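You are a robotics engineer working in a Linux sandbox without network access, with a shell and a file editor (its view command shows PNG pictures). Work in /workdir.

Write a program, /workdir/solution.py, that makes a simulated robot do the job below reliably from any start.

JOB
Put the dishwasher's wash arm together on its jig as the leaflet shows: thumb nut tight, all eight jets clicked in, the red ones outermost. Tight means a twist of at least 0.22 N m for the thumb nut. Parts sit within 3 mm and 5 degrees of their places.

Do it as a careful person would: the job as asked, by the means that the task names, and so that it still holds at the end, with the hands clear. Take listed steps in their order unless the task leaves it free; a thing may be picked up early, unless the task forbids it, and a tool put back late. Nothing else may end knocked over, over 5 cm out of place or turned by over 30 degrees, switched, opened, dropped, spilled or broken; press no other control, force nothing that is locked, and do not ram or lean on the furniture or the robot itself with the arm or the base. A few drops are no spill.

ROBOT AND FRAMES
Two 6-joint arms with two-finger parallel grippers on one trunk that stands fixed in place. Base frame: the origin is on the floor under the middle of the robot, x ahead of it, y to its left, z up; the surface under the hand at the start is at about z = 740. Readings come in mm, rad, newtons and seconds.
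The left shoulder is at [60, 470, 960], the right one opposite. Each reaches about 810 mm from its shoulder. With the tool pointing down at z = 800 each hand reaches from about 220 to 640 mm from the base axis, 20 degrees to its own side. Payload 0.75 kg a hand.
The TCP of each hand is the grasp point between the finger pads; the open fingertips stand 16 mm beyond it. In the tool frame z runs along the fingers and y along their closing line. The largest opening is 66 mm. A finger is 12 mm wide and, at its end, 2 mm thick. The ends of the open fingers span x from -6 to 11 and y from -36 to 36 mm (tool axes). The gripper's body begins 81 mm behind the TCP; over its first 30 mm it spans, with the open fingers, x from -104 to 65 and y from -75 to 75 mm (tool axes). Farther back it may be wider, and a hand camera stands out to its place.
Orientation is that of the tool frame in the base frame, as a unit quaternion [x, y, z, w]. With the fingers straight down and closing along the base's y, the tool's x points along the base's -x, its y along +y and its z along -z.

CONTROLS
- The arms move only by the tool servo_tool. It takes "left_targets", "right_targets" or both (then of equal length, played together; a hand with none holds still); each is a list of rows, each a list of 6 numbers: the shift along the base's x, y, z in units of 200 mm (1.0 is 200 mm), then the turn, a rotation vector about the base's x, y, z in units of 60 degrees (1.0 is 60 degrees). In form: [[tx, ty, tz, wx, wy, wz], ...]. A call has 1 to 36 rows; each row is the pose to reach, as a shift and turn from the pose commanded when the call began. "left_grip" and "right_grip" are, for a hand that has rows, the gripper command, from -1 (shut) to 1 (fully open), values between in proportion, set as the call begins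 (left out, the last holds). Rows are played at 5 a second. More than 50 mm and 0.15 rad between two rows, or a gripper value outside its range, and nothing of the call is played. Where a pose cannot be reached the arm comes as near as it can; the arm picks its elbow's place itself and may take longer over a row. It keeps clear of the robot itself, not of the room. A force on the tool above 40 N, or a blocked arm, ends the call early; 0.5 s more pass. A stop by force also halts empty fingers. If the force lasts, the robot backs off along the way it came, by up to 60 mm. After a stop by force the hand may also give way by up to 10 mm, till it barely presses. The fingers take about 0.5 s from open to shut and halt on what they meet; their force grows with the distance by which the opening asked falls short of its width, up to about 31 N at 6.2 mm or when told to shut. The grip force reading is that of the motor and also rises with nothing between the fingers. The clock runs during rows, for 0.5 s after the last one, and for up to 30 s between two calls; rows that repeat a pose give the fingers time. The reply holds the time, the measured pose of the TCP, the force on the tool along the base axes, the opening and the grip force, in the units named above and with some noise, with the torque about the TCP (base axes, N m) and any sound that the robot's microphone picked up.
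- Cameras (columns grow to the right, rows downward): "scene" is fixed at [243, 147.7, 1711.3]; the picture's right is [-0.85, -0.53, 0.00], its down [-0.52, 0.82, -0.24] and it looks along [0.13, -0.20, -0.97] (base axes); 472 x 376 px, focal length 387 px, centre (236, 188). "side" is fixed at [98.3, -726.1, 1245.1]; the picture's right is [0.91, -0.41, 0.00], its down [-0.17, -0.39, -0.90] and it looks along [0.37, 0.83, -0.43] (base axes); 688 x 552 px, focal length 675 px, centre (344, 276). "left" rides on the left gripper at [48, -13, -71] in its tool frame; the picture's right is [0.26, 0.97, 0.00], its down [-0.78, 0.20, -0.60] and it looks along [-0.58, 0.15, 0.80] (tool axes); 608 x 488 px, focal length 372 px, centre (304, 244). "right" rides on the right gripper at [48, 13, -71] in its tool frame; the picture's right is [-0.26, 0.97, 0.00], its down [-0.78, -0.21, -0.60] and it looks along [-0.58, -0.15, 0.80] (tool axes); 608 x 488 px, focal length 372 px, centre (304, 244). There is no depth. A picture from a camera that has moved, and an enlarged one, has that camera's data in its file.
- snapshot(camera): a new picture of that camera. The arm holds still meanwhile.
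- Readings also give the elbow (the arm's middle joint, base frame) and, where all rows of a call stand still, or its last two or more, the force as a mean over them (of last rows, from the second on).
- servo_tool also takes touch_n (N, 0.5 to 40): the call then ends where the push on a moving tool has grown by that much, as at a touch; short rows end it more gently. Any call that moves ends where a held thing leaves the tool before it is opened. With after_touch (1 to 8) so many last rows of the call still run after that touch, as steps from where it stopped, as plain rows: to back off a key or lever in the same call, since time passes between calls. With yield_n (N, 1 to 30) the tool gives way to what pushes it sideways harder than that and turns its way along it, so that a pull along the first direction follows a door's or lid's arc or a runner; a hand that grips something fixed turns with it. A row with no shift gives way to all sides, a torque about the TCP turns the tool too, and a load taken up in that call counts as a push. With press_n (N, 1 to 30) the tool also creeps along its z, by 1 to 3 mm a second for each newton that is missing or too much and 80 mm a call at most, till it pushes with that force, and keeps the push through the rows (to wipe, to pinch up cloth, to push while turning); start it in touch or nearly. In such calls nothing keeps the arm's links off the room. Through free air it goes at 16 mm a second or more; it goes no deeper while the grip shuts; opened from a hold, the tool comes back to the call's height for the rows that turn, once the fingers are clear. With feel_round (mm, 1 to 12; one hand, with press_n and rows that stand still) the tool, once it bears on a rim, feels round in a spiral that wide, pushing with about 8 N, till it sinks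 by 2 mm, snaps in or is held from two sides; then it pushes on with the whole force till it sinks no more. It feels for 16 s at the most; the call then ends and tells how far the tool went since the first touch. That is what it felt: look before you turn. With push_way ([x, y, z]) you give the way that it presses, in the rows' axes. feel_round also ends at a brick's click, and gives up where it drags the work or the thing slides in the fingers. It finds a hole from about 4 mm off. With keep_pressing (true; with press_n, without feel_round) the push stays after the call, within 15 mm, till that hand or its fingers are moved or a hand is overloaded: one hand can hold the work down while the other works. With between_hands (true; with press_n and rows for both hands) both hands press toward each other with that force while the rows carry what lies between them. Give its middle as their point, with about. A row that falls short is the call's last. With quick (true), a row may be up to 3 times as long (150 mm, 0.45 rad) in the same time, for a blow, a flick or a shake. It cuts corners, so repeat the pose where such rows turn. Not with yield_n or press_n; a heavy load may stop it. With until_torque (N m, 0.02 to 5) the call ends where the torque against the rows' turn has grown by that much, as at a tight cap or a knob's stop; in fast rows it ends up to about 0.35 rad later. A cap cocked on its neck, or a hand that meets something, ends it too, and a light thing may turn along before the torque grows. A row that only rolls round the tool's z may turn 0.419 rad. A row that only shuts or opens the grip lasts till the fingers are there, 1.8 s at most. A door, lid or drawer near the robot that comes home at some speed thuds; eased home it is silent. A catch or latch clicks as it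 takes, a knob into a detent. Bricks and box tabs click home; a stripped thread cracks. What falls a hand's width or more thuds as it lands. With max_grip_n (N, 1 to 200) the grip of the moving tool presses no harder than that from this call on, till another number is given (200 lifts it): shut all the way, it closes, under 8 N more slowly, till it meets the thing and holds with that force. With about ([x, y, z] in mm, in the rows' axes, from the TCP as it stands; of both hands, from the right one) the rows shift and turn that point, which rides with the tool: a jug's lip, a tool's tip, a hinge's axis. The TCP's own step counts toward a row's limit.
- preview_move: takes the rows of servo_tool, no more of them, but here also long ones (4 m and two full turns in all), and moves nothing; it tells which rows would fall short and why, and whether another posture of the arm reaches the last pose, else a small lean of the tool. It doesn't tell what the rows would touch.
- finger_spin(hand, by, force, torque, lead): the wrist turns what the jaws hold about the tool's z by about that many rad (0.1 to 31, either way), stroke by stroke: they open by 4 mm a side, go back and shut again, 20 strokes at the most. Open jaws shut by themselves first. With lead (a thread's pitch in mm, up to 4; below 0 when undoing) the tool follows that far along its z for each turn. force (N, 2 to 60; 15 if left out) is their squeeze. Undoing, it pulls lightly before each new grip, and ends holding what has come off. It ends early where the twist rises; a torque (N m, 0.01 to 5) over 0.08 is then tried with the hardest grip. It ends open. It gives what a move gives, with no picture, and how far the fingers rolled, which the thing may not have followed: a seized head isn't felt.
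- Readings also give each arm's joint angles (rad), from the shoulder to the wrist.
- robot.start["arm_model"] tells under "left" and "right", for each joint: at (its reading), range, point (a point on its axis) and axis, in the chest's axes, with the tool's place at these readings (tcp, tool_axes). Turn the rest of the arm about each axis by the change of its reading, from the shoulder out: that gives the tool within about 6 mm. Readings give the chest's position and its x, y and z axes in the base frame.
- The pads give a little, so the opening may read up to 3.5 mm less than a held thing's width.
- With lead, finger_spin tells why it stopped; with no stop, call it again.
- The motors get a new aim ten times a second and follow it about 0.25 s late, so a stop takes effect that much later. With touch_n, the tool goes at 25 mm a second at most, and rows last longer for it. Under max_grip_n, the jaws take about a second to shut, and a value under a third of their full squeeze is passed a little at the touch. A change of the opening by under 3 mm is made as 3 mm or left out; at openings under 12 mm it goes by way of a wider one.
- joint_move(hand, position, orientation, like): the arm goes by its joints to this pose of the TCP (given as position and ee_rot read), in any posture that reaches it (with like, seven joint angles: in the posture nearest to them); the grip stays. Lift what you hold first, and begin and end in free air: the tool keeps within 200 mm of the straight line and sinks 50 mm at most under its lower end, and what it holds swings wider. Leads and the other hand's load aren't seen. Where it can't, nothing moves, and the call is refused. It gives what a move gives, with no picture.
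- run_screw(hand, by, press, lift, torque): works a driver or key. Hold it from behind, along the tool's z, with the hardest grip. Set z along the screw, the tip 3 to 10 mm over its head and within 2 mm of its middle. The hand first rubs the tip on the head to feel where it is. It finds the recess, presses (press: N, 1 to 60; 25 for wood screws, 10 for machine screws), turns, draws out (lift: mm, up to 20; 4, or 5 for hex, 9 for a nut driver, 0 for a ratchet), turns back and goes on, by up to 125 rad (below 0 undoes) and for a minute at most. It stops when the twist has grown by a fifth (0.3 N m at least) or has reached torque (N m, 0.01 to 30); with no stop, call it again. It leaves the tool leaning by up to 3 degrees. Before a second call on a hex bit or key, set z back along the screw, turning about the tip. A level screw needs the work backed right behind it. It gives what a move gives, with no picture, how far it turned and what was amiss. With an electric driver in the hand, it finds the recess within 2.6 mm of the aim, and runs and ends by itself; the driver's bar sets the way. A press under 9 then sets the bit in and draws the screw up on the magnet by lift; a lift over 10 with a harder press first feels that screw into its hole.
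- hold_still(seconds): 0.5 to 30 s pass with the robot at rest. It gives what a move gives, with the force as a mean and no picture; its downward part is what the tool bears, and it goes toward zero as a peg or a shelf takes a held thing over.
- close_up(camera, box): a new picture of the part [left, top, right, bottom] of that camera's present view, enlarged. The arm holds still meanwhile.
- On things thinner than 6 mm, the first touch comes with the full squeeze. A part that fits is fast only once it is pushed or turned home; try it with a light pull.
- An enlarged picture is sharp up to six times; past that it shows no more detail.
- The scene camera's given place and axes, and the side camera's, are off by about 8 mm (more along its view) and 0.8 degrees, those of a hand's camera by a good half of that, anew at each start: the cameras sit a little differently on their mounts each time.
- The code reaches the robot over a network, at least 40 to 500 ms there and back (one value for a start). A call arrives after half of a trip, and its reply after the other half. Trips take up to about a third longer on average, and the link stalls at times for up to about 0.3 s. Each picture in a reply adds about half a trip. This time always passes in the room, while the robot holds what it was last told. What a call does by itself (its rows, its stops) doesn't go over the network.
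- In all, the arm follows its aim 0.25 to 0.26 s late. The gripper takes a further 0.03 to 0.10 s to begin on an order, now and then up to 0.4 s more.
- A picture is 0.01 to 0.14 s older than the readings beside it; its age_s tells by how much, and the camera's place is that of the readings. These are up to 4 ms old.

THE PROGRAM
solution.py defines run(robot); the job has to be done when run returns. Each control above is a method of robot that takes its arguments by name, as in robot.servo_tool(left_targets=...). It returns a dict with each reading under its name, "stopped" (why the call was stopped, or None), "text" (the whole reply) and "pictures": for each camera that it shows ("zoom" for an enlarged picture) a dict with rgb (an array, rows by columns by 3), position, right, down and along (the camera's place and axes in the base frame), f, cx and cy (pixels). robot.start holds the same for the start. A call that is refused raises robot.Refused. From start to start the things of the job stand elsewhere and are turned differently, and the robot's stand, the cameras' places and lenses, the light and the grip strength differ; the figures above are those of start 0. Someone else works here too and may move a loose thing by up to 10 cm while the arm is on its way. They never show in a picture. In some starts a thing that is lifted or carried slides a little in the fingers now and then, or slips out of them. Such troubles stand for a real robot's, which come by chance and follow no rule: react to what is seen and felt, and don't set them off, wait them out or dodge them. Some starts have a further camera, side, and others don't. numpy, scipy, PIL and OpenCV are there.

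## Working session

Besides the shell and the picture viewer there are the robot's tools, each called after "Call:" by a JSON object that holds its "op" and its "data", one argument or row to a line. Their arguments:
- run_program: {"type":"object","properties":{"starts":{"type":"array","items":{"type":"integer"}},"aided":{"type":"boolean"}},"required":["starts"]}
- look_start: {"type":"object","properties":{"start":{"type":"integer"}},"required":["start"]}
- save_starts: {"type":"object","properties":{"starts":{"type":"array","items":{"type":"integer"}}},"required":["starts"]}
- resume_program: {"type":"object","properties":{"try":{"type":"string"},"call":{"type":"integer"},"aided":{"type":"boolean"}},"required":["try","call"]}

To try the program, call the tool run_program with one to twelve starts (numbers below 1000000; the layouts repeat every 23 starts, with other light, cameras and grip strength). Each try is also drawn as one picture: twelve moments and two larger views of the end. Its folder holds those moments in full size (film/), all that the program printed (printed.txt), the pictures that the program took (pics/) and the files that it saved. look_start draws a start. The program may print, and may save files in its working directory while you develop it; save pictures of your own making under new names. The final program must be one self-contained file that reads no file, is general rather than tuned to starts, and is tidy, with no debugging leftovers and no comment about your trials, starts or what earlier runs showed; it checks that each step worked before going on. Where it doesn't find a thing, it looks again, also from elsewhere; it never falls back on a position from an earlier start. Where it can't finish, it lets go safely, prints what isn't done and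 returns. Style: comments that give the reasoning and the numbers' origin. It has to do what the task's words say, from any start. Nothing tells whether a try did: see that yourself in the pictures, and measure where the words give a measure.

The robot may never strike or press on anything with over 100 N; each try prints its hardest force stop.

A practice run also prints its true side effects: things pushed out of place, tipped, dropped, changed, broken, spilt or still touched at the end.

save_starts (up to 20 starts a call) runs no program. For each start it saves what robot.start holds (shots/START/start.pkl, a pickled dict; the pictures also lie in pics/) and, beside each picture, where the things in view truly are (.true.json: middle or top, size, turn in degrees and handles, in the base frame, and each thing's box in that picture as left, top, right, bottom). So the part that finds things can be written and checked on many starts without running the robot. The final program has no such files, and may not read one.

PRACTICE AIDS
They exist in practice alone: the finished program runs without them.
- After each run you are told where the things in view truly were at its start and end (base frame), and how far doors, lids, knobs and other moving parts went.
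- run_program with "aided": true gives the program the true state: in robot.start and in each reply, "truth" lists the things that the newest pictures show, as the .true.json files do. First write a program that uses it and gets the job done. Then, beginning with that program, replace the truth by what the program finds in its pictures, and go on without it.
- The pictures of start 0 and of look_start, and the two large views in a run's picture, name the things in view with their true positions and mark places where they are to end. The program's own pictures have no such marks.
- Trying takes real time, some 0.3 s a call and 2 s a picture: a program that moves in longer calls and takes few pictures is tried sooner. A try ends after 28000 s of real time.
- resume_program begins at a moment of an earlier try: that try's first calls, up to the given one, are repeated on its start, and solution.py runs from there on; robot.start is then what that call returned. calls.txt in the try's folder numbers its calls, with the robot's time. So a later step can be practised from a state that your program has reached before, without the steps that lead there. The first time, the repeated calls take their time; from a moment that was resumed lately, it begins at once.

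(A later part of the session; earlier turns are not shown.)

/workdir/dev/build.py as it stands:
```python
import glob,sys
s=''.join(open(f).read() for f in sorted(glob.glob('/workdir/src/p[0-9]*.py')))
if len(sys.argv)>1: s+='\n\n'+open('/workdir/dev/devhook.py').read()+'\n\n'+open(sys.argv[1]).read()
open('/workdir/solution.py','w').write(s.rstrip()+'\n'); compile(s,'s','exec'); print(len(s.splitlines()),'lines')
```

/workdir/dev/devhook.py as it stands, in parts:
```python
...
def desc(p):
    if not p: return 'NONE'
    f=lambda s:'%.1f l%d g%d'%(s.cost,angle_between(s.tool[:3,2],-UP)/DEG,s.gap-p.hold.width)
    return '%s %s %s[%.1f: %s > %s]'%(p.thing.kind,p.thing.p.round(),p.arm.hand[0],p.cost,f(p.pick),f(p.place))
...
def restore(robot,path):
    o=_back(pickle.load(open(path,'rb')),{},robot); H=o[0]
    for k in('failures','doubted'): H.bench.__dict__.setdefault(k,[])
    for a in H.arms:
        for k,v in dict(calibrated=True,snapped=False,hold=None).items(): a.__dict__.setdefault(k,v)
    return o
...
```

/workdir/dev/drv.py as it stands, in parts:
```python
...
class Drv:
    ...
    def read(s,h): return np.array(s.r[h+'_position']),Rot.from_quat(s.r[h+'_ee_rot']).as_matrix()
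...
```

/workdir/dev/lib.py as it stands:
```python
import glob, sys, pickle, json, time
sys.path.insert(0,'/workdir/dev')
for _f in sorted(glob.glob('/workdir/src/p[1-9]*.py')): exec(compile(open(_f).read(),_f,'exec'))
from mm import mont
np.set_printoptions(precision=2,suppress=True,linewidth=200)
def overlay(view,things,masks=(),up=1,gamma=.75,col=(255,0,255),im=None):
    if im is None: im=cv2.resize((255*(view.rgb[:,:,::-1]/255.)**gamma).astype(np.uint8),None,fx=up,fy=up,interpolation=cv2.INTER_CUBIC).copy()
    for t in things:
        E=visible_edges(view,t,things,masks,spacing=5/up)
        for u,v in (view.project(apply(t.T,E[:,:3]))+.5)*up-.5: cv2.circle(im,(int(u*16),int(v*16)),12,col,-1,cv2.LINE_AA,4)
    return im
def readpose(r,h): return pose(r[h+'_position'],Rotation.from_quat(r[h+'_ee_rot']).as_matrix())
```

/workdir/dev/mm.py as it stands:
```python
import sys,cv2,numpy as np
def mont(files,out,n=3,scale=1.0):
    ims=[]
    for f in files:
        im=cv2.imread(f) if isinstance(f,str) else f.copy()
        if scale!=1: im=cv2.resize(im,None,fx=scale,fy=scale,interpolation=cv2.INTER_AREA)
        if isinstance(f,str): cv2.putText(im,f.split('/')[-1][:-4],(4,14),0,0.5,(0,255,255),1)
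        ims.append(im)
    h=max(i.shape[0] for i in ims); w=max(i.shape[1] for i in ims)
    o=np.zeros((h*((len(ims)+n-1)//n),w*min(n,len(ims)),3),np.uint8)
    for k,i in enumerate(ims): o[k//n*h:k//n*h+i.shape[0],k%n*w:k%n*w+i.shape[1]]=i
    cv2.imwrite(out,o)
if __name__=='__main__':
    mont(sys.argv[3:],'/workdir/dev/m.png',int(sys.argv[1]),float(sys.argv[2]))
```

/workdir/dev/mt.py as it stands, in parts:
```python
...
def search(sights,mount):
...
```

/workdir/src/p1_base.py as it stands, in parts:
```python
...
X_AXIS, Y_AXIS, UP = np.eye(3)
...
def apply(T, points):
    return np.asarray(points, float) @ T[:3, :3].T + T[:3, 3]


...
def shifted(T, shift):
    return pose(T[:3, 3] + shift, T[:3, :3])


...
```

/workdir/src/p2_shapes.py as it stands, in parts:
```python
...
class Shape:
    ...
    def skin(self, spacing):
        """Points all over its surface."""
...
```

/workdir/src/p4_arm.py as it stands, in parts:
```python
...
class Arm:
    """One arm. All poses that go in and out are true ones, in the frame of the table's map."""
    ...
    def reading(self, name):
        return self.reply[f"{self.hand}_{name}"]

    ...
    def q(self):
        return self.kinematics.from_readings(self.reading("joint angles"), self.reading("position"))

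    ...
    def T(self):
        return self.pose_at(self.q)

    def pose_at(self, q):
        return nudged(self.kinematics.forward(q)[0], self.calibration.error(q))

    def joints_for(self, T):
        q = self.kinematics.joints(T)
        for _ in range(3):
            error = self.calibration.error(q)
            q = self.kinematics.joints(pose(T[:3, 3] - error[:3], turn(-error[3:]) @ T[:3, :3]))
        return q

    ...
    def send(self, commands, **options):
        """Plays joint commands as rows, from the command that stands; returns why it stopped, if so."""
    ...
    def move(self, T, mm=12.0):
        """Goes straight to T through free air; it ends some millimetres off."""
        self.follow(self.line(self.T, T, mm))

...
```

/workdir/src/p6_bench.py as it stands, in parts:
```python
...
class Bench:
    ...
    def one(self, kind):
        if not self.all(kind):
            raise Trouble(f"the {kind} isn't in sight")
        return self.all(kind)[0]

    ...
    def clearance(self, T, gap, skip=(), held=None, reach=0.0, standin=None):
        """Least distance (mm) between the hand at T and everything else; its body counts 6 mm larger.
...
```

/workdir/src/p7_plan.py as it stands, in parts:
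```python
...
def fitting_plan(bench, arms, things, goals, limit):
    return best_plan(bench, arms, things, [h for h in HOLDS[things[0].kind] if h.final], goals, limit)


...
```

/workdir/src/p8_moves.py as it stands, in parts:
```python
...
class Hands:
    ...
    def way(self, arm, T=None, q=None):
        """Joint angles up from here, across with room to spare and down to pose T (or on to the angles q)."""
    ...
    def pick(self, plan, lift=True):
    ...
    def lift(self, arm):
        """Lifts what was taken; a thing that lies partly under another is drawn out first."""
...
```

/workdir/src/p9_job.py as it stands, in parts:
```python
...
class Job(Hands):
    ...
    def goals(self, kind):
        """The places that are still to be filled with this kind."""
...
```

```bash
cd /workdir; dev/L 025_start8 | grep -v " r \[\|lower\|press" | sed -n 1,32p | cut -c1-170; sed -n 92,125p runs/025_start8/calls.txt | tr '\n' ';'; ls runs/025_start8/film; python dev/mm.py 3 0.9 runs/025_start8/o/014.jpg runs/025_start8/o/015.jpg runs/025_start8/o/016.jpg runs/025_start8/film/0[4567]*
```

```text
 41 mount left [0.95, 0.92, 0.95, 0.8] [-0.27 -3.86 0.51 0.02 0.25 -0.51]
 43 #001 look left unsure 0.176 score 0.87 [6.44 4.52 0.7 0.75 -2.68 0.14]
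 46 #002 look left unsure 0.026 score 0.88 [-0.73 -2.69 1.24 -0.27 0. -0.48]
 49 #003 look left unsure 0.016 score 0.87 [-0.38 -0.82 0.42 0.1 0.04 -0.29]
 62 mount right [0.92, 0.86, 0.93, 0.46] [4.21 -1.93 -0.78 -0.26 0.53 0.47]
 65 #004 look right unsure 0.177 score 0.89 [9.66 9.55 -2.12 -0.41 0.53 0.29]
 68 #005 look right unsure 0.027 score 0.86 [-0.59 0.75 0.06 0.23 0.43 0.57]
 72 #006 look right unsure 0.016 score 0.89 [1.33 -0.92 -0.16 0.07 0. 0.16]
 72 CHECKPOINT stock call 53 clock 73.70
 77 CHECKPOINT DONE make room call 53 clock 73.70
 81 plan bush [372. -154. 741.] r[2.3: 0.7 l25 g14 > 1.1 l25 g14]
 87 #007 look right unsure 0.025 score 0.87 [-3.24 -1.97 -0.78 -0.31 0.37 0.25]
 87 locate bush 0.92 133 []
 89 #008 look right unsure 0.012 score 0.89 [0.02 0.14 0.54 -0.02 -0.09 -0.03]
 89 close 0.95 154
 91 reach 4 [0.08 0.22 0.29 0.19 0.28 0.01]
 93 gripped 16.80 33.00
 95 #009 held bush [0.91] [0.32 0.13 0.46 -0.01 0.22 -0.03]
 101 CHECKPOINT bush over call 69 clock 103.90
 102 #010 look right unsure 0.016 score 0.94 [0.14 0.73 0.2 -0.12 0.07 0.09]
 102 #011 held bush [0.81] [-0.21 0.05 0.43 -0.13 0.09 -0.01]
 102 line up [0.86 -2.91 -9.58 0.37 -0.12 0.]
 116 eased off [0.09 -0.15 -1.] tilt 0.1 F [-1. -2.3 3.6] M [0.06 -0.14 0.01] lead [-4. 2. 7. 20. -18. -12.]
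 119 #012 in place bush 0.81 [-0.18 -0.25 -0.92] 0.19
 119 CHECKPOINT DONE put the bush on call 91 clock 123.40
 120 plan wash arm [637. -24. 741.] r[7.0: 4.1 l40 g14 > 1.6 l40 g14]
 127 #013 look right unsure 0.012 score 0.94 [-0.13 -0.35 -0.61 -0.12 0.29 0.]
 127 locate wash arm 0.97 432 []
 129 #014 look right unsure 0.011 score 0.93 [0.04 0.05 0.11 -0.02 0.06 0.]
 129 close 0.96 496
 133 reach 7 [-0.3 0.19 -0.3 0.04 0.06 0.26]
 135 gripped 30.20 33.00
92 125.2 s servo_tool;93 130.0 s servo_tool;94 134.7 s servo_tool;95 136.5 s servo_tool;96 136.6 s snapshot;97 138.4 s servo_tool;98 138.5 s snapshot;99 140.1 s servo_tool;100 140.9 s servo_tool;101 141.8 s servo_tool;102 142.6 s servo_tool;103 143.4 s servo_tool;104 144.2 s servo_tool;105 145.0 s servo_tool;106 146.2 s servo_tool;107 147.8 s servo_tool;108 149.9 s servo_tool;109 150.0 s snapshot;110 152.6 s servo_tool;111 157.4 s servo_tool;112 159.4 s servo_tool;113 161.9 s servo_tool;114 166.5 s servo_tool;115 169.6 s servo_tool;116 169.7 s close_up;117 169.9 s close_up;118 170.2 s close_up;119 170.4 s close_up;120 170.6 s close_up;121 170.8 s close_up;122 171.1 s close_up;123 171.2 s close_up;124 171.4 s close_up;125 180.4 s servo_tool;00_0s.png
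01_18s.png
02_46s.png
03_69s.png
04_88s.png
05_108s.png
06_138s.png
07_167s.png
08_206s.png
09_249s.png
10_320s.png
11_368s.png
```

View /workdir/dev/m.png

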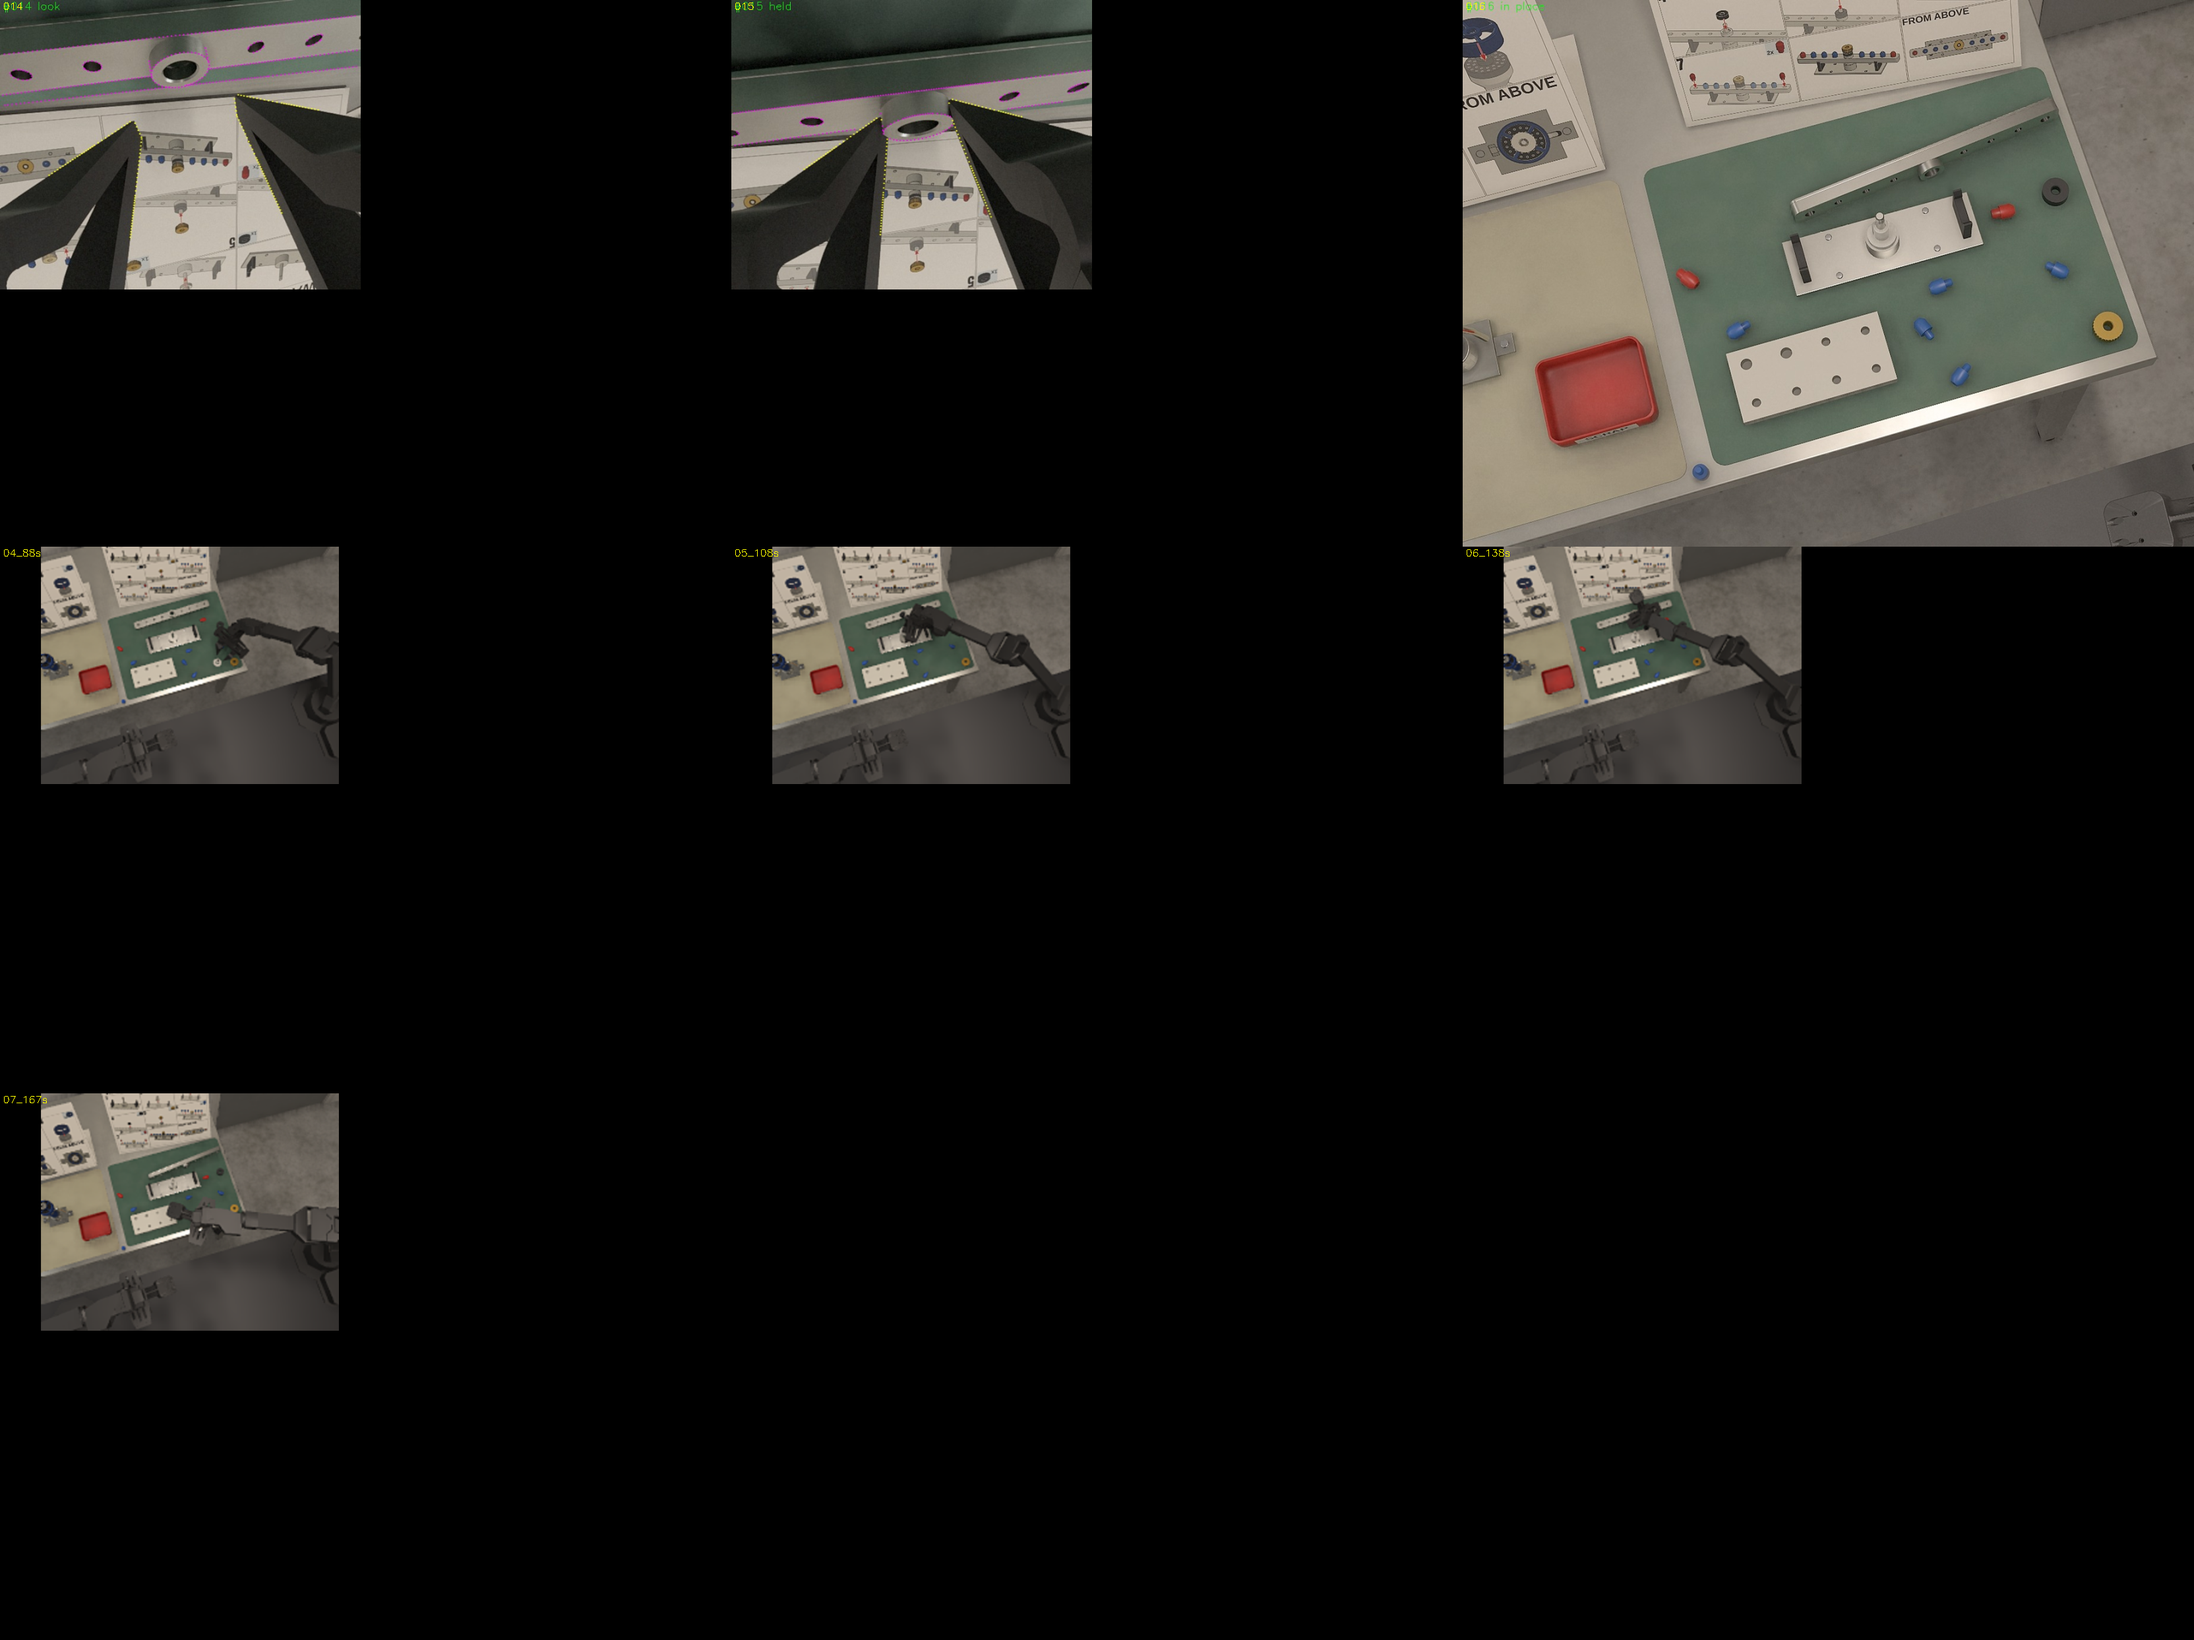

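```bash
cd /workdir; cat > dev/w1.py <<'EOF'
exec(open('/workdir/dev/lib.py').read())
exec(open('/workdir/dev/devhook.py').read())
def log(*a,**k): pass
class R:
    class Refused(Exception): pass
H,=restore(R(),'/workdir/runs/025_start8/cp91.pkl')
b=H.bench; arm=H.arms[1]
for t in b.things: print(t.kind,t.p,t.axis)
print(b.area, arm.kinematics.low, arm.kinematics.high)
bar=b.one('wash arm')
pl=fitting_plan(b,H.arms,[bar],H.goals('wash arm'),16); print(desc(pl),pl.pick.tool,pl.place.tool)
q0=arm.joints_for(shifted(pl.pick.tool,30*UP)); print(arm.joints_for(pl.pick.tool),q0)
Arm.q=property(lambda s:q0); Arm.gap=property(lambda s:30.2)
arm.held,arm.in_hand=bar,pl.hold.in_hand
p=H.way(arm,shifted(pl.place.tool,73*UP)); held=apply(arm.in_hand,bar.shape.skin(8))
for c in p:
    B=arm.pose_at(c)@arm.in_hand
    print(B[:3,3],B[:3,0],c,round(b.clearance(arm.pose_at(c),30,[bar],held,680)))
EOF
OMP_NUM_THREADS=1 python dev/w1.py
```

```text
mat [511.33   1.03 741.  ] [0. 0. 1.]
tray [451.36 365.86 741.  ] [0. 0. 1.]
jig [526.64   1.28 741.  ] [0. 0. 1.]
drainer [400.61 120.45 741.  ] [0. 0. 1.]
wash arm [637.21 -24.03 741.  ] [0. 0. 1.]
thumb nut [ 352.85 -222.89  741.  ] [0. 0. 1.]
thrust ring [ 533.45 -216.54  741.  ] [0. 0. 1.]
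blue jet [344.76 -41.47 749.47] [-0.6   0.8  -0.01]
blue jet [411.9  -16.38 749.48] [ 0.92  0.39 -0.  ]
blue jet [468.15 192.74 749.49] [-0.28  0.96 -0.01]
blue jet [ 436.46 -189.85  749.48] [-0.67 -0.74 -0.02]
blue jet [455.85 -48.35 749.47] [-0.08  0.99 -0.06]
blue jet [316.61 269.91 752.47] [-0. -0. -1.]
red jet [543.76 232.46 749.41] [-0.79 -0.61 -0.01]
red jet [ 577.64 -151.67  749.46] [ 0.01 -1.   -0.02]
bush [526.64   1.28 771.  ] [0. 0. 1.]
[[ 292.86  760.07]
 [-293.14  450.51]] [-3.05 -1.62  0.38 -2.2   0.15 -3.05] [3.05 1.42 2.91 2.2  2.2  3.05]
wash arm [637. -24. 741.] r[7.0: 4.1 l40 g14 > 1.6 l40 g14] [[ -0.73  -0.31   0.61 631.51]
 [ -0.24   0.95   0.2  -25.9 ]
 [ -0.64   0.    -0.77 779.68]
 [  0.     0.     0.     1.  ]] [[ -0.74  -0.27   0.62 520.86]
 [ -0.21   0.96   0.17  -0.33]
 [ -0.64   0.    -0.77 817.68]
 [  0.     0.     0.     1.  ]]
[ 0.73  1.38  0.48 -0.43  0.67  0.68] [ 0.73  1.32  0.49 -0.41  0.71  0.65]
[637.2  -24.03 779.98] [ 0.05 -1.   -0.  ] [ 0.73  1.31  0.49 -0.4   0.73  0.64] 23
[637.2  -24.03 801.66] [ 0.05 -1.   -0.  ] [ 0.73  1.28  0.48 -0.39  0.77  0.61] 28
[637.2  -24.03 823.34] [ 0.05 -1.   -0.  ] [ 0.73  1.25  0.45 -0.37  0.81  0.59] 75
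[637.2  -24.03 832.32] [ 0.05 -1.   -0.  ] [ 0.73  1.24  0.44 -0.36  0.83  0.58] 77
[622.15 -17.82 835.35] [ 0.04 -1.    0.  ] [ 0.76  1.2   0.51 -0.4   0.82  0.64] 95
[583.95  -6.29 842.58] [ 0.03 -1.    0.  ] [ 0.82  1.1   0.68 -0.48  0.8   0.78] 39
[543.72   0.15 849.39] [ 0.01 -1.    0.  ] [ 0.89  1.    0.85 -0.56  0.77  0.92] 17
[526.64   1.28 852.  ] [ 0.01 -1.   -0.  ] [ 0.92  0.96  0.92 -0.59  0.76  0.98] 20
```

```bash
cd /workdir; cat > dev/e20.py <<'EOF'
def run(robot):
    print(robot.start['text'])
    for c in('right','scene'): robot.snapshot(camera=c)
    try: robot.snapshot(camera='side')
    except Exception as e: print(e)
EOF
python dev/build.py dev/e20.py
```

```text
2128 lines
```

Call:
{"op": "resume_program", "data": {
  "try": "025_start8",
  "call": 110
}}

```text
start 8: the program ran to its end; ended at 153 s after 3 calls; force stops 0; side effects: arm tube is still touched; arm tube does not stay where it was left; picture: runs/026_start8/film.png
truly, at the start (base frame, mm): bearing bush middle [364.0, -162.0, 758.0], turned -150.0 degrees; wash arm middle [630.0, -36.0, 755.0], turned 93.0 degrees; thrust ring middle [524.0, -227.0, 747.0], turned 138.0 degrees; thumb nut middle [344.0, -231.0, 750.0], turned 77.0 degrees; blue jet middle [339.0, -52.0, 750.0], turned -54.0 degrees; blue jet middle [449.0, -60.0, 750.0], turned -85.0 degrees; blue jet middle [313.0, 260.0, 754.0], turned 129.0 degrees; red jet middle [569.0, -160.0, 750.0], turned 90.0 degrees; blue jet middle [429.0, -197.0, 750.0], turned 47.0 degrees; blue jet middle [403.0, -27.0, 750.0], turned -158.0 degrees; blue jet middle [464.0, 179.0, 750.0], turned -75.0 degrees; red jet middle [541.0, 222.0, 750.0], turned 37.0 degrees; jet drainer middle [395.0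, 110.0, 749.0], turned -90.0 degrees; scrap tray middle [435.0, 350.0, 756.0], turned -90.0 degrees
truly, at the end (base frame, mm): bearing bush middle [520.0, -10.0, 788.0], turned 152.0 degrees; wash arm middle [595.0, -44.0, 768.0], turned 90.0 degrees; thrust ring middle [524.0, -227.0, 747.0], turned 138.0 degrees; thumb nut middle [344.0, -231.0, 750.0], turned 77.0 degrees; blue jet middle [339.0, -52.0, 750.0], turned -54.0 degrees; blue jet middle [449.0, -60.0, 750.0], turned -85.0 degrees; blue jet middle [313.0, 260.0, 754.0], turned 129.0 degrees; red jet middle [523.0, -158.0, 750.0], turned -3.0 degrees; blue jet middle [429.0, -197.0, 750.0], turned 47.0 degrees; blue jet middle [403.0, -27.0, 750.0], turned -158.0 degrees; blue jet middle [464.0, 179.0, 750.0], turned -75.0 degrees; red jet middle [541.0, 222.0, 750.0], turned 37.0 degrees; wash arm leaflet middle [812.0, -39.0, 873.0], turned -95.0 degrees; jet drainer middle [395.0, 110.0, 749.0], turned -90.0 degrees; scrap tray middle [435.0, 350.0, 756.0], turned -90.0 degrees
clock: 152.6
left_position: [77.0, 204.7, 1095.9]
left_ee_rot: [0.69, 0.723, -0.01, 0.007]
left_wrist_force: [0.1, -0.3, 0.5]
left_moment: [-0.01, 0.01, 0.0]
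left_finger_gap: 49.6
left_grasp_force: 0.0
left_joint angles: [1.503, -0.318, 0.0, 1.782, 0.005, 1.655, -0.023]
left_elbow: [57.0, 507.0, 1264.0]
right_position: [588.9, -42.7, 795.4]
right_ee_rot: [-0.131, 0.949, 0.009, 0.286]
right_wrist_force: [0.9, 0.3, -2.3]
right_moment: [0.04, 0.01, -0.01]
right_finger_gap: 30.4
right_grasp_force: 32.7
right_joint angles: [0.77, 1.121, 0.0, 0.7, -0.414, 0.871, 0.691]
right_elbow: [273.0, -264.0, 1037.1]
right joints allow a turn about the tool's z of: [2.269, -3.665]
chest position: [0.0, 0.0, 960.0]
chest axes: [[1.0, 0.0, 0.0], [0.0, 1.0, 0.0], [0.0, 0.0, 1.0]]
stops so far: 1
stopped in row 9 (right hand): the arm was blocked; the commanded pose is now the measured one
```

```bash
cd /workdir; cat > dev/e21.py <<'EOF'
def run(robot):
    H,=restore(robot,'/workdir/runs/025_start8/cp91.pkl'); arm=H.arms[1]
    arm.reply=robot.hold_still(seconds=0.5); arm.lead=np.zeros(6)
    def show(): print(arm.T[:3,3],arm.q.round(3)*1000,(arm.lead*1000).round(),arm.reading('wrist_force'),arm.reading('moment'),arm.reply['stopped'])
    show()
    for i in range(8):
        arm.send([arm.q+arm.lead+np.array([0,-.02,0,0,0,0])]*2); show()
    for i in range(4):
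        arm.send([arm.q+arm.lead+np.array([0,-.03,.06,0,0,0])]*2); show()
EOF
python dev/build.py dev/e21.py
```

```text
2132 lines
```

Call:
{"op": "resume_program", "data": {
  "try": "025_start8",
  "call": 109
}}

```text
start 8: the program ran to its end; ended at 164 s after 13 calls; force stops 0; side effects: arm tube is still touched; picture: runs/027_start8/film.png
truly, at the start (base frame, mm): bearing bush middle [364.0, -162.0, 758.0], turned -150.0 degrees; wash arm middle [630.0, -36.0, 755.0], turned 93.0 degrees; thrust ring middle [524.0, -227.0, 747.0], turned 138.0 degrees; thumb nut middle [344.0, -231.0, 750.0], turned 77.0 degrees; blue jet middle [339.0, -52.0, 750.0], turned -54.0 degrees; blue jet middle [449.0, -60.0, 750.0], turned -85.0 degrees; blue jet middle [313.0, 260.0, 754.0], turned 129.0 degrees; red jet middle [569.0, -160.0, 750.0], turned 90.0 degrees; blue jet middle [429.0, -197.0, 750.0], turned 47.0 degrees; blue jet middle [403.0, -27.0, 750.0], turned -158.0 degrees; blue jet middle [464.0, 179.0, 750.0], turned -75.0 degrees; red jet middle [541.0, 222.0, 750.0], turned 37.0 degrees; jet drainer middle [395.0, 110.0, 749.0], turned -90.0 degrees; scrap tray middle [435.0, 350.0, 756.0], turned -90.0 degrees
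truly, at the end (base frame, mm): bearing bush middle [520.0, -10.0, 788.0], turned 152.0 degrees; wash arm middle [603.0, -62.0, 758.0], turned 91.0 degrees; thrust ring middle [524.0, -227.0, 747.0], turned 138.0 degrees; thumb nut middle [344.0, -231.0, 750.0], turned 77.0 degrees; blue jet middle [339.0, -52.0, 750.0], turned -54.0 degrees; blue jet middle [449.0, -60.0, 750.0], turned -85.0 degrees; blue jet middle [313.0, 260.0, 754.0], turned 129.0 degrees; red jet middle [569.0, -160.0, 750.0], turned 90.0 degrees; blue jet middle [429.0, -197.0, 750.0], turned 47.0 degrees; blue jet middle [403.0, -27.0, 750.0], turned -158.0 degrees; blue jet middle [464.0, 179.0, 750.0], turned -75.0 degrees; red jet middle [541.0, 222.0, 750.0], turned 37.0 degrees; wash arm leaflet middle [812.0, -39.0, 873.0], turned -95.0 degrees; jet drainer middle [395.0, 110.0, 749.0], turned -90.0 degrees; scrap tray middle [435.0, 350.0, 756.0], turned -90.0 degrees
[626.36 -29.1  785.36] [ 734. 1354.  498. -422.  708.  658.] [0. 0. 0. 0. 0. 0.] [2.2, 2.4, -4.5] [0.04, -0.04, 0.03] None
[628.9  -27.57 794.67] [ 734. 1349.  479. -421.  722.  653.] [ -0. -15.  18.  -1. -14.   5.] [-0.3, -0.2, -4.3] [0.01, -0.06, 0.04] None
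[629.99 -25.08 799.24] [ 734. 1347.  470. -414.  721.  644.] [ -0. -34.  27.  -8. -12.  14.] [8.4, 8.3, -6.4] [-0.06, 0.12, -0.05] None
[630.3  -24.95 800.38] [ 735. 1346.  469. -415.  721.  646.] [ -0. -53.  28.  -7. -13.  12.] [4.1, 4.4, -7.1] [0.05, -0.02, 0.01] None
[631.57 -23.5  806.36] [ 734. 1345.  454. -408.  732.  641.] [ -0. -71.  44. -14. -23.  17.] [4.5, 3.4, -7.4] [0.02, -0.04, 0.04] None
[635.21 -20.1  817.32] [ 734. 1344.  427. -405.  737.  635.] [ -0. -90.  71. -17. -29.  23.] [13.8, 11.3, -8.1] [0.01, 0.13, 0.0] None
[637.64 -17.85 827.99] [ 734. 1342.  399. -398.  754.  627.] [  -0. -109.   99.  -24.  -46.   31.] [10.0, 9.1, -7.2] [-0.03, 0.03, -0.04] None
[637.62 -18.36 830.2 ] [ 734. 1341.  394. -396.  764.  625.] [0. 0. 0. 0. 0. 0.] [-4.6, -4.2, -2.8] [0.06, -0.03, 0.0] stopped in row 2 (right hand): the arm was blocked; the commanded pose is now the measured one
[637.64 -18.56 830.3 ] [ 734. 1341.  392. -396.  766.  627.] [  0. -20.   2.  -0.  -2.  -2.] [-0.7, -0.7, -3.2] [0.06, -0.04, 0.04] None
[630.22 -25.76 809.66] [ 734. 1341.  443. -398.  764.  630.] [  0. -50.  11.   2.  -0.  -5.] [7.9, 7.0, -5.2] [-0.03, 0.0, -0.01] None
[620.2  -34.32 789.03] [ 734. 1332.  512. -398.  756.  628.] [ -0. -71.   1.   2.   8.  -3.] [9.8, 9.1, -7.2] [0.03, -0.01, 0.02] None
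[612.22 -41.5  780.25] [ 734. 1313.  568. -396.  756.  642.] [ -0. -83.   6.  -0.   7. -17.] [12.3, 11.6, -5.5] [0.18, 0.1, -0.1] None
[606.09 -50.14 782.6 ] [ 732. 1269.  642. -401.  748.  658.] [  3. -69.  -8.   5.  15. -33.] [13.1, 11.0, -5.8] [-0.07, 0.29, -0.53] None
```

```bash
cd /workdir; cat > dev/e21.py <<'EOF'
def run(robot):
    H,=restore(robot,'/workdir/runs/025_start8/cp91.pkl'); arm=H.arms[1]
    arm.reply=robot.hold_still(seconds=0.5); arm.lead=np.zeros(6)
    def show(s): print(s,arm.T[:3,3],'far %.0f'%np.hypot(*(arm.T[:3,3]-arm.kinematics.shoulder)[:2]),arm.q.round(3)*1000,(arm.lead*1000).round(),arm.reading('wrist_force'),arm.reply['stopped'])
    show('at'); here=arm.T
    for dy in(-45,-75,-110):
        T=shifted(here,[-10,dy,2])
        try:
            arm.move(T,8); show('slid'); arm.move(shifted(T,30*UP),8); show('up30'); arm.move(shifted(T,75*UP),25); show('up75')
        except Trouble as e: print(e)
        arm.move(shifted(T,4*UP),8); show('down')
EOF
python dev/build.py dev/e21.py
```

```text
2134 lines
```

Call:
{"op": "resume_program", "data": {
  "try": "025_start8",
  "call": 107
}}

```text
start 8: the program ran to its end; ended at 179 s after 13 calls; force stops 0; side effects: arm tube is still touched; arm tube does not stay where it was left; picture: runs/028_start8/film.png
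truly, at the start (base frame, mm): bearing bush middle [364.0, -162.0, 758.0], turned -150.0 degrees; wash arm middle [630.0, -36.0, 755.0], turned 93.0 degrees; thrust ring middle [524.0, -227.0, 747.0], turned 138.0 degrees; thumb nut middle [344.0, -231.0, 750.0], turned 77.0 degrees; blue jet middle [339.0, -52.0, 750.0], turned -54.0 degrees; blue jet middle [449.0, -60.0, 750.0], turned -85.0 degrees; blue jet middle [313.0, 260.0, 754.0], turned 129.0 degrees; red jet middle [569.0, -160.0, 750.0], turned 90.0 degrees; blue jet middle [429.0, -197.0, 750.0], turned 47.0 degrees; blue jet middle [403.0, -27.0, 750.0], turned -158.0 degrees; blue jet middle [464.0, 179.0, 750.0], turned -75.0 degrees; red jet middle [541.0, 222.0, 750.0], turned 37.0 degrees; jet drainer middle [395.0, 110.0, 749.0], turned -90.0 degrees; scrap tray middle [435.0, 350.0, 756.0], turned -90.0 degrees
truly, at the end (base frame, mm): bearing bush middle [520.0, -10.0, 788.0], turned 152.0 degrees; wash arm middle [620.0, -144.0, 777.0], turned 92.0 degrees; thrust ring middle [524.0, -227.0, 747.0], turned 138.0 degrees; thumb nut middle [344.0, -231.0, 750.0], turned 77.0 degrees; blue jet middle [339.0, -52.0, 750.0], turned -54.0 degrees; blue jet middle [449.0, -60.0, 750.0], turned -85.0 degrees; blue jet middle [313.0, 260.0, 754.0], turned 129.0 degrees; red jet middle [569.0, -160.0, 750.0], turned 90.0 degrees; blue jet middle [429.0, -197.0, 750.0], turned 47.0 degrees; blue jet middle [403.0, -27.0, 750.0], turned -158.0 degrees; blue jet middle [464.0, 179.0, 750.0], turned -75.0 degrees; red jet middle [541.0, 222.0, 750.0], turned 37.0 degrees; wash arm leaflet middle [812.0, -39.0, 873.0], turned -95.0 degrees; jet drainer middle [395.0, 110.0, 749.0], turned -90.0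 degrees
at [632.25 -24.75 779.35] far 725 [ 733. 1384.  473. -443.  670.  684.] [0. 0. 0. 0. 0. 0.] [-6.0, -5.8, 1.6] None
slid [617.04 -60.61 778.31] far 691 [ 700. 1202.  856. -553.  460.  796.] [-14.  -6.   9.  15.  16. -13.] [4.4, 6.5, 5.4] None
up30 [617.46 -82.06 779.42] far 679 [ 676. 1182.  858. -476.  545.  710.] [ -2. -49.  -5.   2.   0.  -5.] [-1.1, -1.2, -3.8] None
up75 [623.16 -69.77 851.49] far 691 [ 684. 1079.  829. -429.  609.  648.] [  4. -52.   4.  -0.  -2.  -2.] [1.3, 2.1, -4.1] None
down [622.36 -70.08 800.57] far 690 [ 686. 1151.  880. -545.  479.  782.] [  4.  28. -10.   9.   2.  -8.] [1.1, 0.1, -1.3] None
slid [621.18 -97.81 778.64] far 673 [ 646. 1134.  991. -585.  394.  808.] [ -5. -10.  -9.  21.   6. -24.] [4.8, 5.5, -1.3] None
up30 [ 619.99 -103.3   797.59] far 669 [ 639. 1091.  992. -489.  454.  702.] [ -1. -31.  -5.  -5.   2.   3.] [1.8, 1.4, -5.5] None
up75 [625.16 -97.59 857.42] far 677 [ 643. 1002.  962. -438.  528.  639.] [  3. -40.   0.  -3.   1.   1.] [0.2, 0.4, -4.7] None
down [622.18 -99.42 801.34] far 673 [ 644. 1084. 1014. -576.  403.  792.] [ 2. 28. -9.  5. -1. -2.] [-0.1, -0.3, 0.0] None
slid [ 621.81 -131.37  778.49] far 656 [ 593. 1072. 1124. -623.  305.  813.] [ -7. -13.  -5.  19.  10. -17.] [3.9, 4.4, -2.1] None
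up30 [ 622.04 -139.56  803.17] far 652 [ 581. 1014. 1131. -506.  366.  686.] [  1. -24.  -6.  -1.  11.   3.] [4.4, 3.3, -5.3] None
up75 [ 622.66 -132.06  854.57] far 656 [ 591.  933. 1099. -415.  459.  593.] [  3. -34.  -2. -15.   1.  13.] [0.6, -0.1, -4.7] None
down [ 622.16 -133.06  799.67] far 655 [ 592. 1025. 1140. -604.  325.  794.] [ -1.  27.  -1. -11.  -7.  10.] [0.5, 0.6, -0.6] None
```

```bash
cd /workdir
grep -c "gripped" runs/02[1345]_start*/log.txt | tr '\n' ' '; echo; grep -n "left the tool\|thud\|isn't in the fingers" runs/0[12]*_start*/log.txt | grep -v TROUBLE.*stopped | cut -c1-150; python - <<'EOF'
import glob,re
for f in sorted(glob.glob('runs/02[1345]_start*/log.txt')):
    out=[]
    for l in open(f):
        m=re.search(r'held (\w+ ?\w*) \[.*\] \[(.*)\]',l)
        if m:
            v=[float(x) for x in m[2].split()]
            if max(map(abs,v[:3]))>2.5 or max(map(abs,v[3:]))>6: out.append('%s%s'%(m[1][:3],[round(x) for x in v]))
    print(f[5:16],' '.join(out)[:200])
EOF
```

```text
runs/021_start0/log.txt:31 runs/021_start1/log.txt:9 runs/021_start2/log.txt:5 runs/021_start3/log.txt:4 runs/023_start1/log.txt:23 runs/023_start2/log.txt:41 runs/023_start3/log.txt:35 runs/023_start4/log.txt:1 runs/024_start1/log.txt:28 runs/024_start11/log.txt:35 runs/024_start4/log.txt:16 runs/024_start5/log.txt:28 runs/024_start6/log.txt:33 runs/024_start7/log.txt:0 runs/024_start8/log.txt:30 runs/024_start9/log.txt:28 runs/025_start10/log.txt:34 runs/025_start4/log.txt:26 runs/025_start6/log.txt:39 runs/025_start7/log.txt:36 runs/025_start8/log.txt:2 runs/025_start9/log.txt:42 
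runs/014_start0/log.txt:23: 171     TEXT servo_tool stopped in row 16 (right hand): the held thing left the tool; the commanded pose is now the measur
runs/014_start0/log.txt:80: 306     TEXT servo_tool stopped in row 3 (right hand): the held thing left the tool; the commanded pose is now the measure
runs/016_start0/log.txt:15: 246  TROUBLE the blue jet isn't in the fingers
runs/019_start0/log.txt:261: 425  TROUBLE click in a blue jet the blue jet isn't in the fingers
runs/023_start1/log.txt:362: 854     TEXT servo_tool heard: thud | stopped in row 8 (left hand): the held thing left the tool; the commanded pose is n
runs/023_start2/log.txt:349: 669     TEXT servo_tool stopped in row 17 (right hand): the held thing left the tool; the commanded pose is now the measu
runs/023_start2/log.txt:441: 837     TEXT servo_tool stopped in row 13 (right hand): the held thing left the tool; the commanded pose is now the measu
runs/023_start3/log.txt:273: 485     TEXT servo_tool stopped in row 13 (left hand): the held thing left the tool; the commanded pose is now the measur
runs/023_start3/log.txt:319: 636     TEXT servo_tool left hand out of reach, approached as far as the arm can: row 5 (row 5: joint 2 at its end (1 is 
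runs/023_start3/log.txt:333: 667     TEXT servo_tool stopped in row 16 (left hand): the held thing left the tool; the commanded pose is now the measur
runs/024_start5/log.txt:676:1223     TEXT servo_tool stopped in row 1 (left hand): the held thing left the tool; the commanded pose is now the measure
runs/024_start6/log.txt:271: 511     TEXT servo_tool stopped in row 8 (right hand): the held thing left the tool; the commanded pose is now the measur
runs/024_start6/log.txt:336: 674     TEXT servo_tool stopped in row 3 (left hand): the held thing left the tool; the commanded pose is now the measure
runs/024_start6/log.txt:387: 768     TEXT servo_tool stopped in row 1 (left hand): the held thing left the tool; the commanded pose is now the measure
runs/024_start6/log.txt:470: 978     TEXT servo_tool heard: thud | stopped in row 9 (right hand): the held thing left the tool; the commanded pose is 
runs/024_start8/log.txt:27: 115  TROUBLE put the bush on the bush isn't in the fingers 
021_start0/ blu[0, 0, 1, 0, 12, -1] blu[-1, 0, -2, 0, -20, 0] blu[0, 0, -1, 0, -13, 0]
021_start1/ 
021_start2/ 
021_start3/ 
023_start1/ was[2, 0, -4, 1, 4, 0]
023_start2/ thu[-1, 0, 4, 0, -1, 0]
023_start3/ red[0, 0, 0, 0, -14, 1]
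023_start4/ 
024_start1/ blu[0, 0, -1, 0, 9, 1] was[0, 0, 3, -1, 0, 0]
024_start11 
024_start4/ 
024_start5/ 
024_start6/ 
024_start7/ 
024_start8/ bus[0, 2, 3, -2, 2, -1] bus[-10, 0, -5, 0, -25, 0] was[4, 2, 4, -4, 5, 2]
024_start9/ bus[0, 0, 4, 0, 3, 0] thu[3, 0, 1, 3, 9, 1]
025_start10 
025_start4/ red[-1, 0, 1, 0, -7, 0]
025_start6/ 
025_start7/ 
025_start8/ 
025_start9/ 
```

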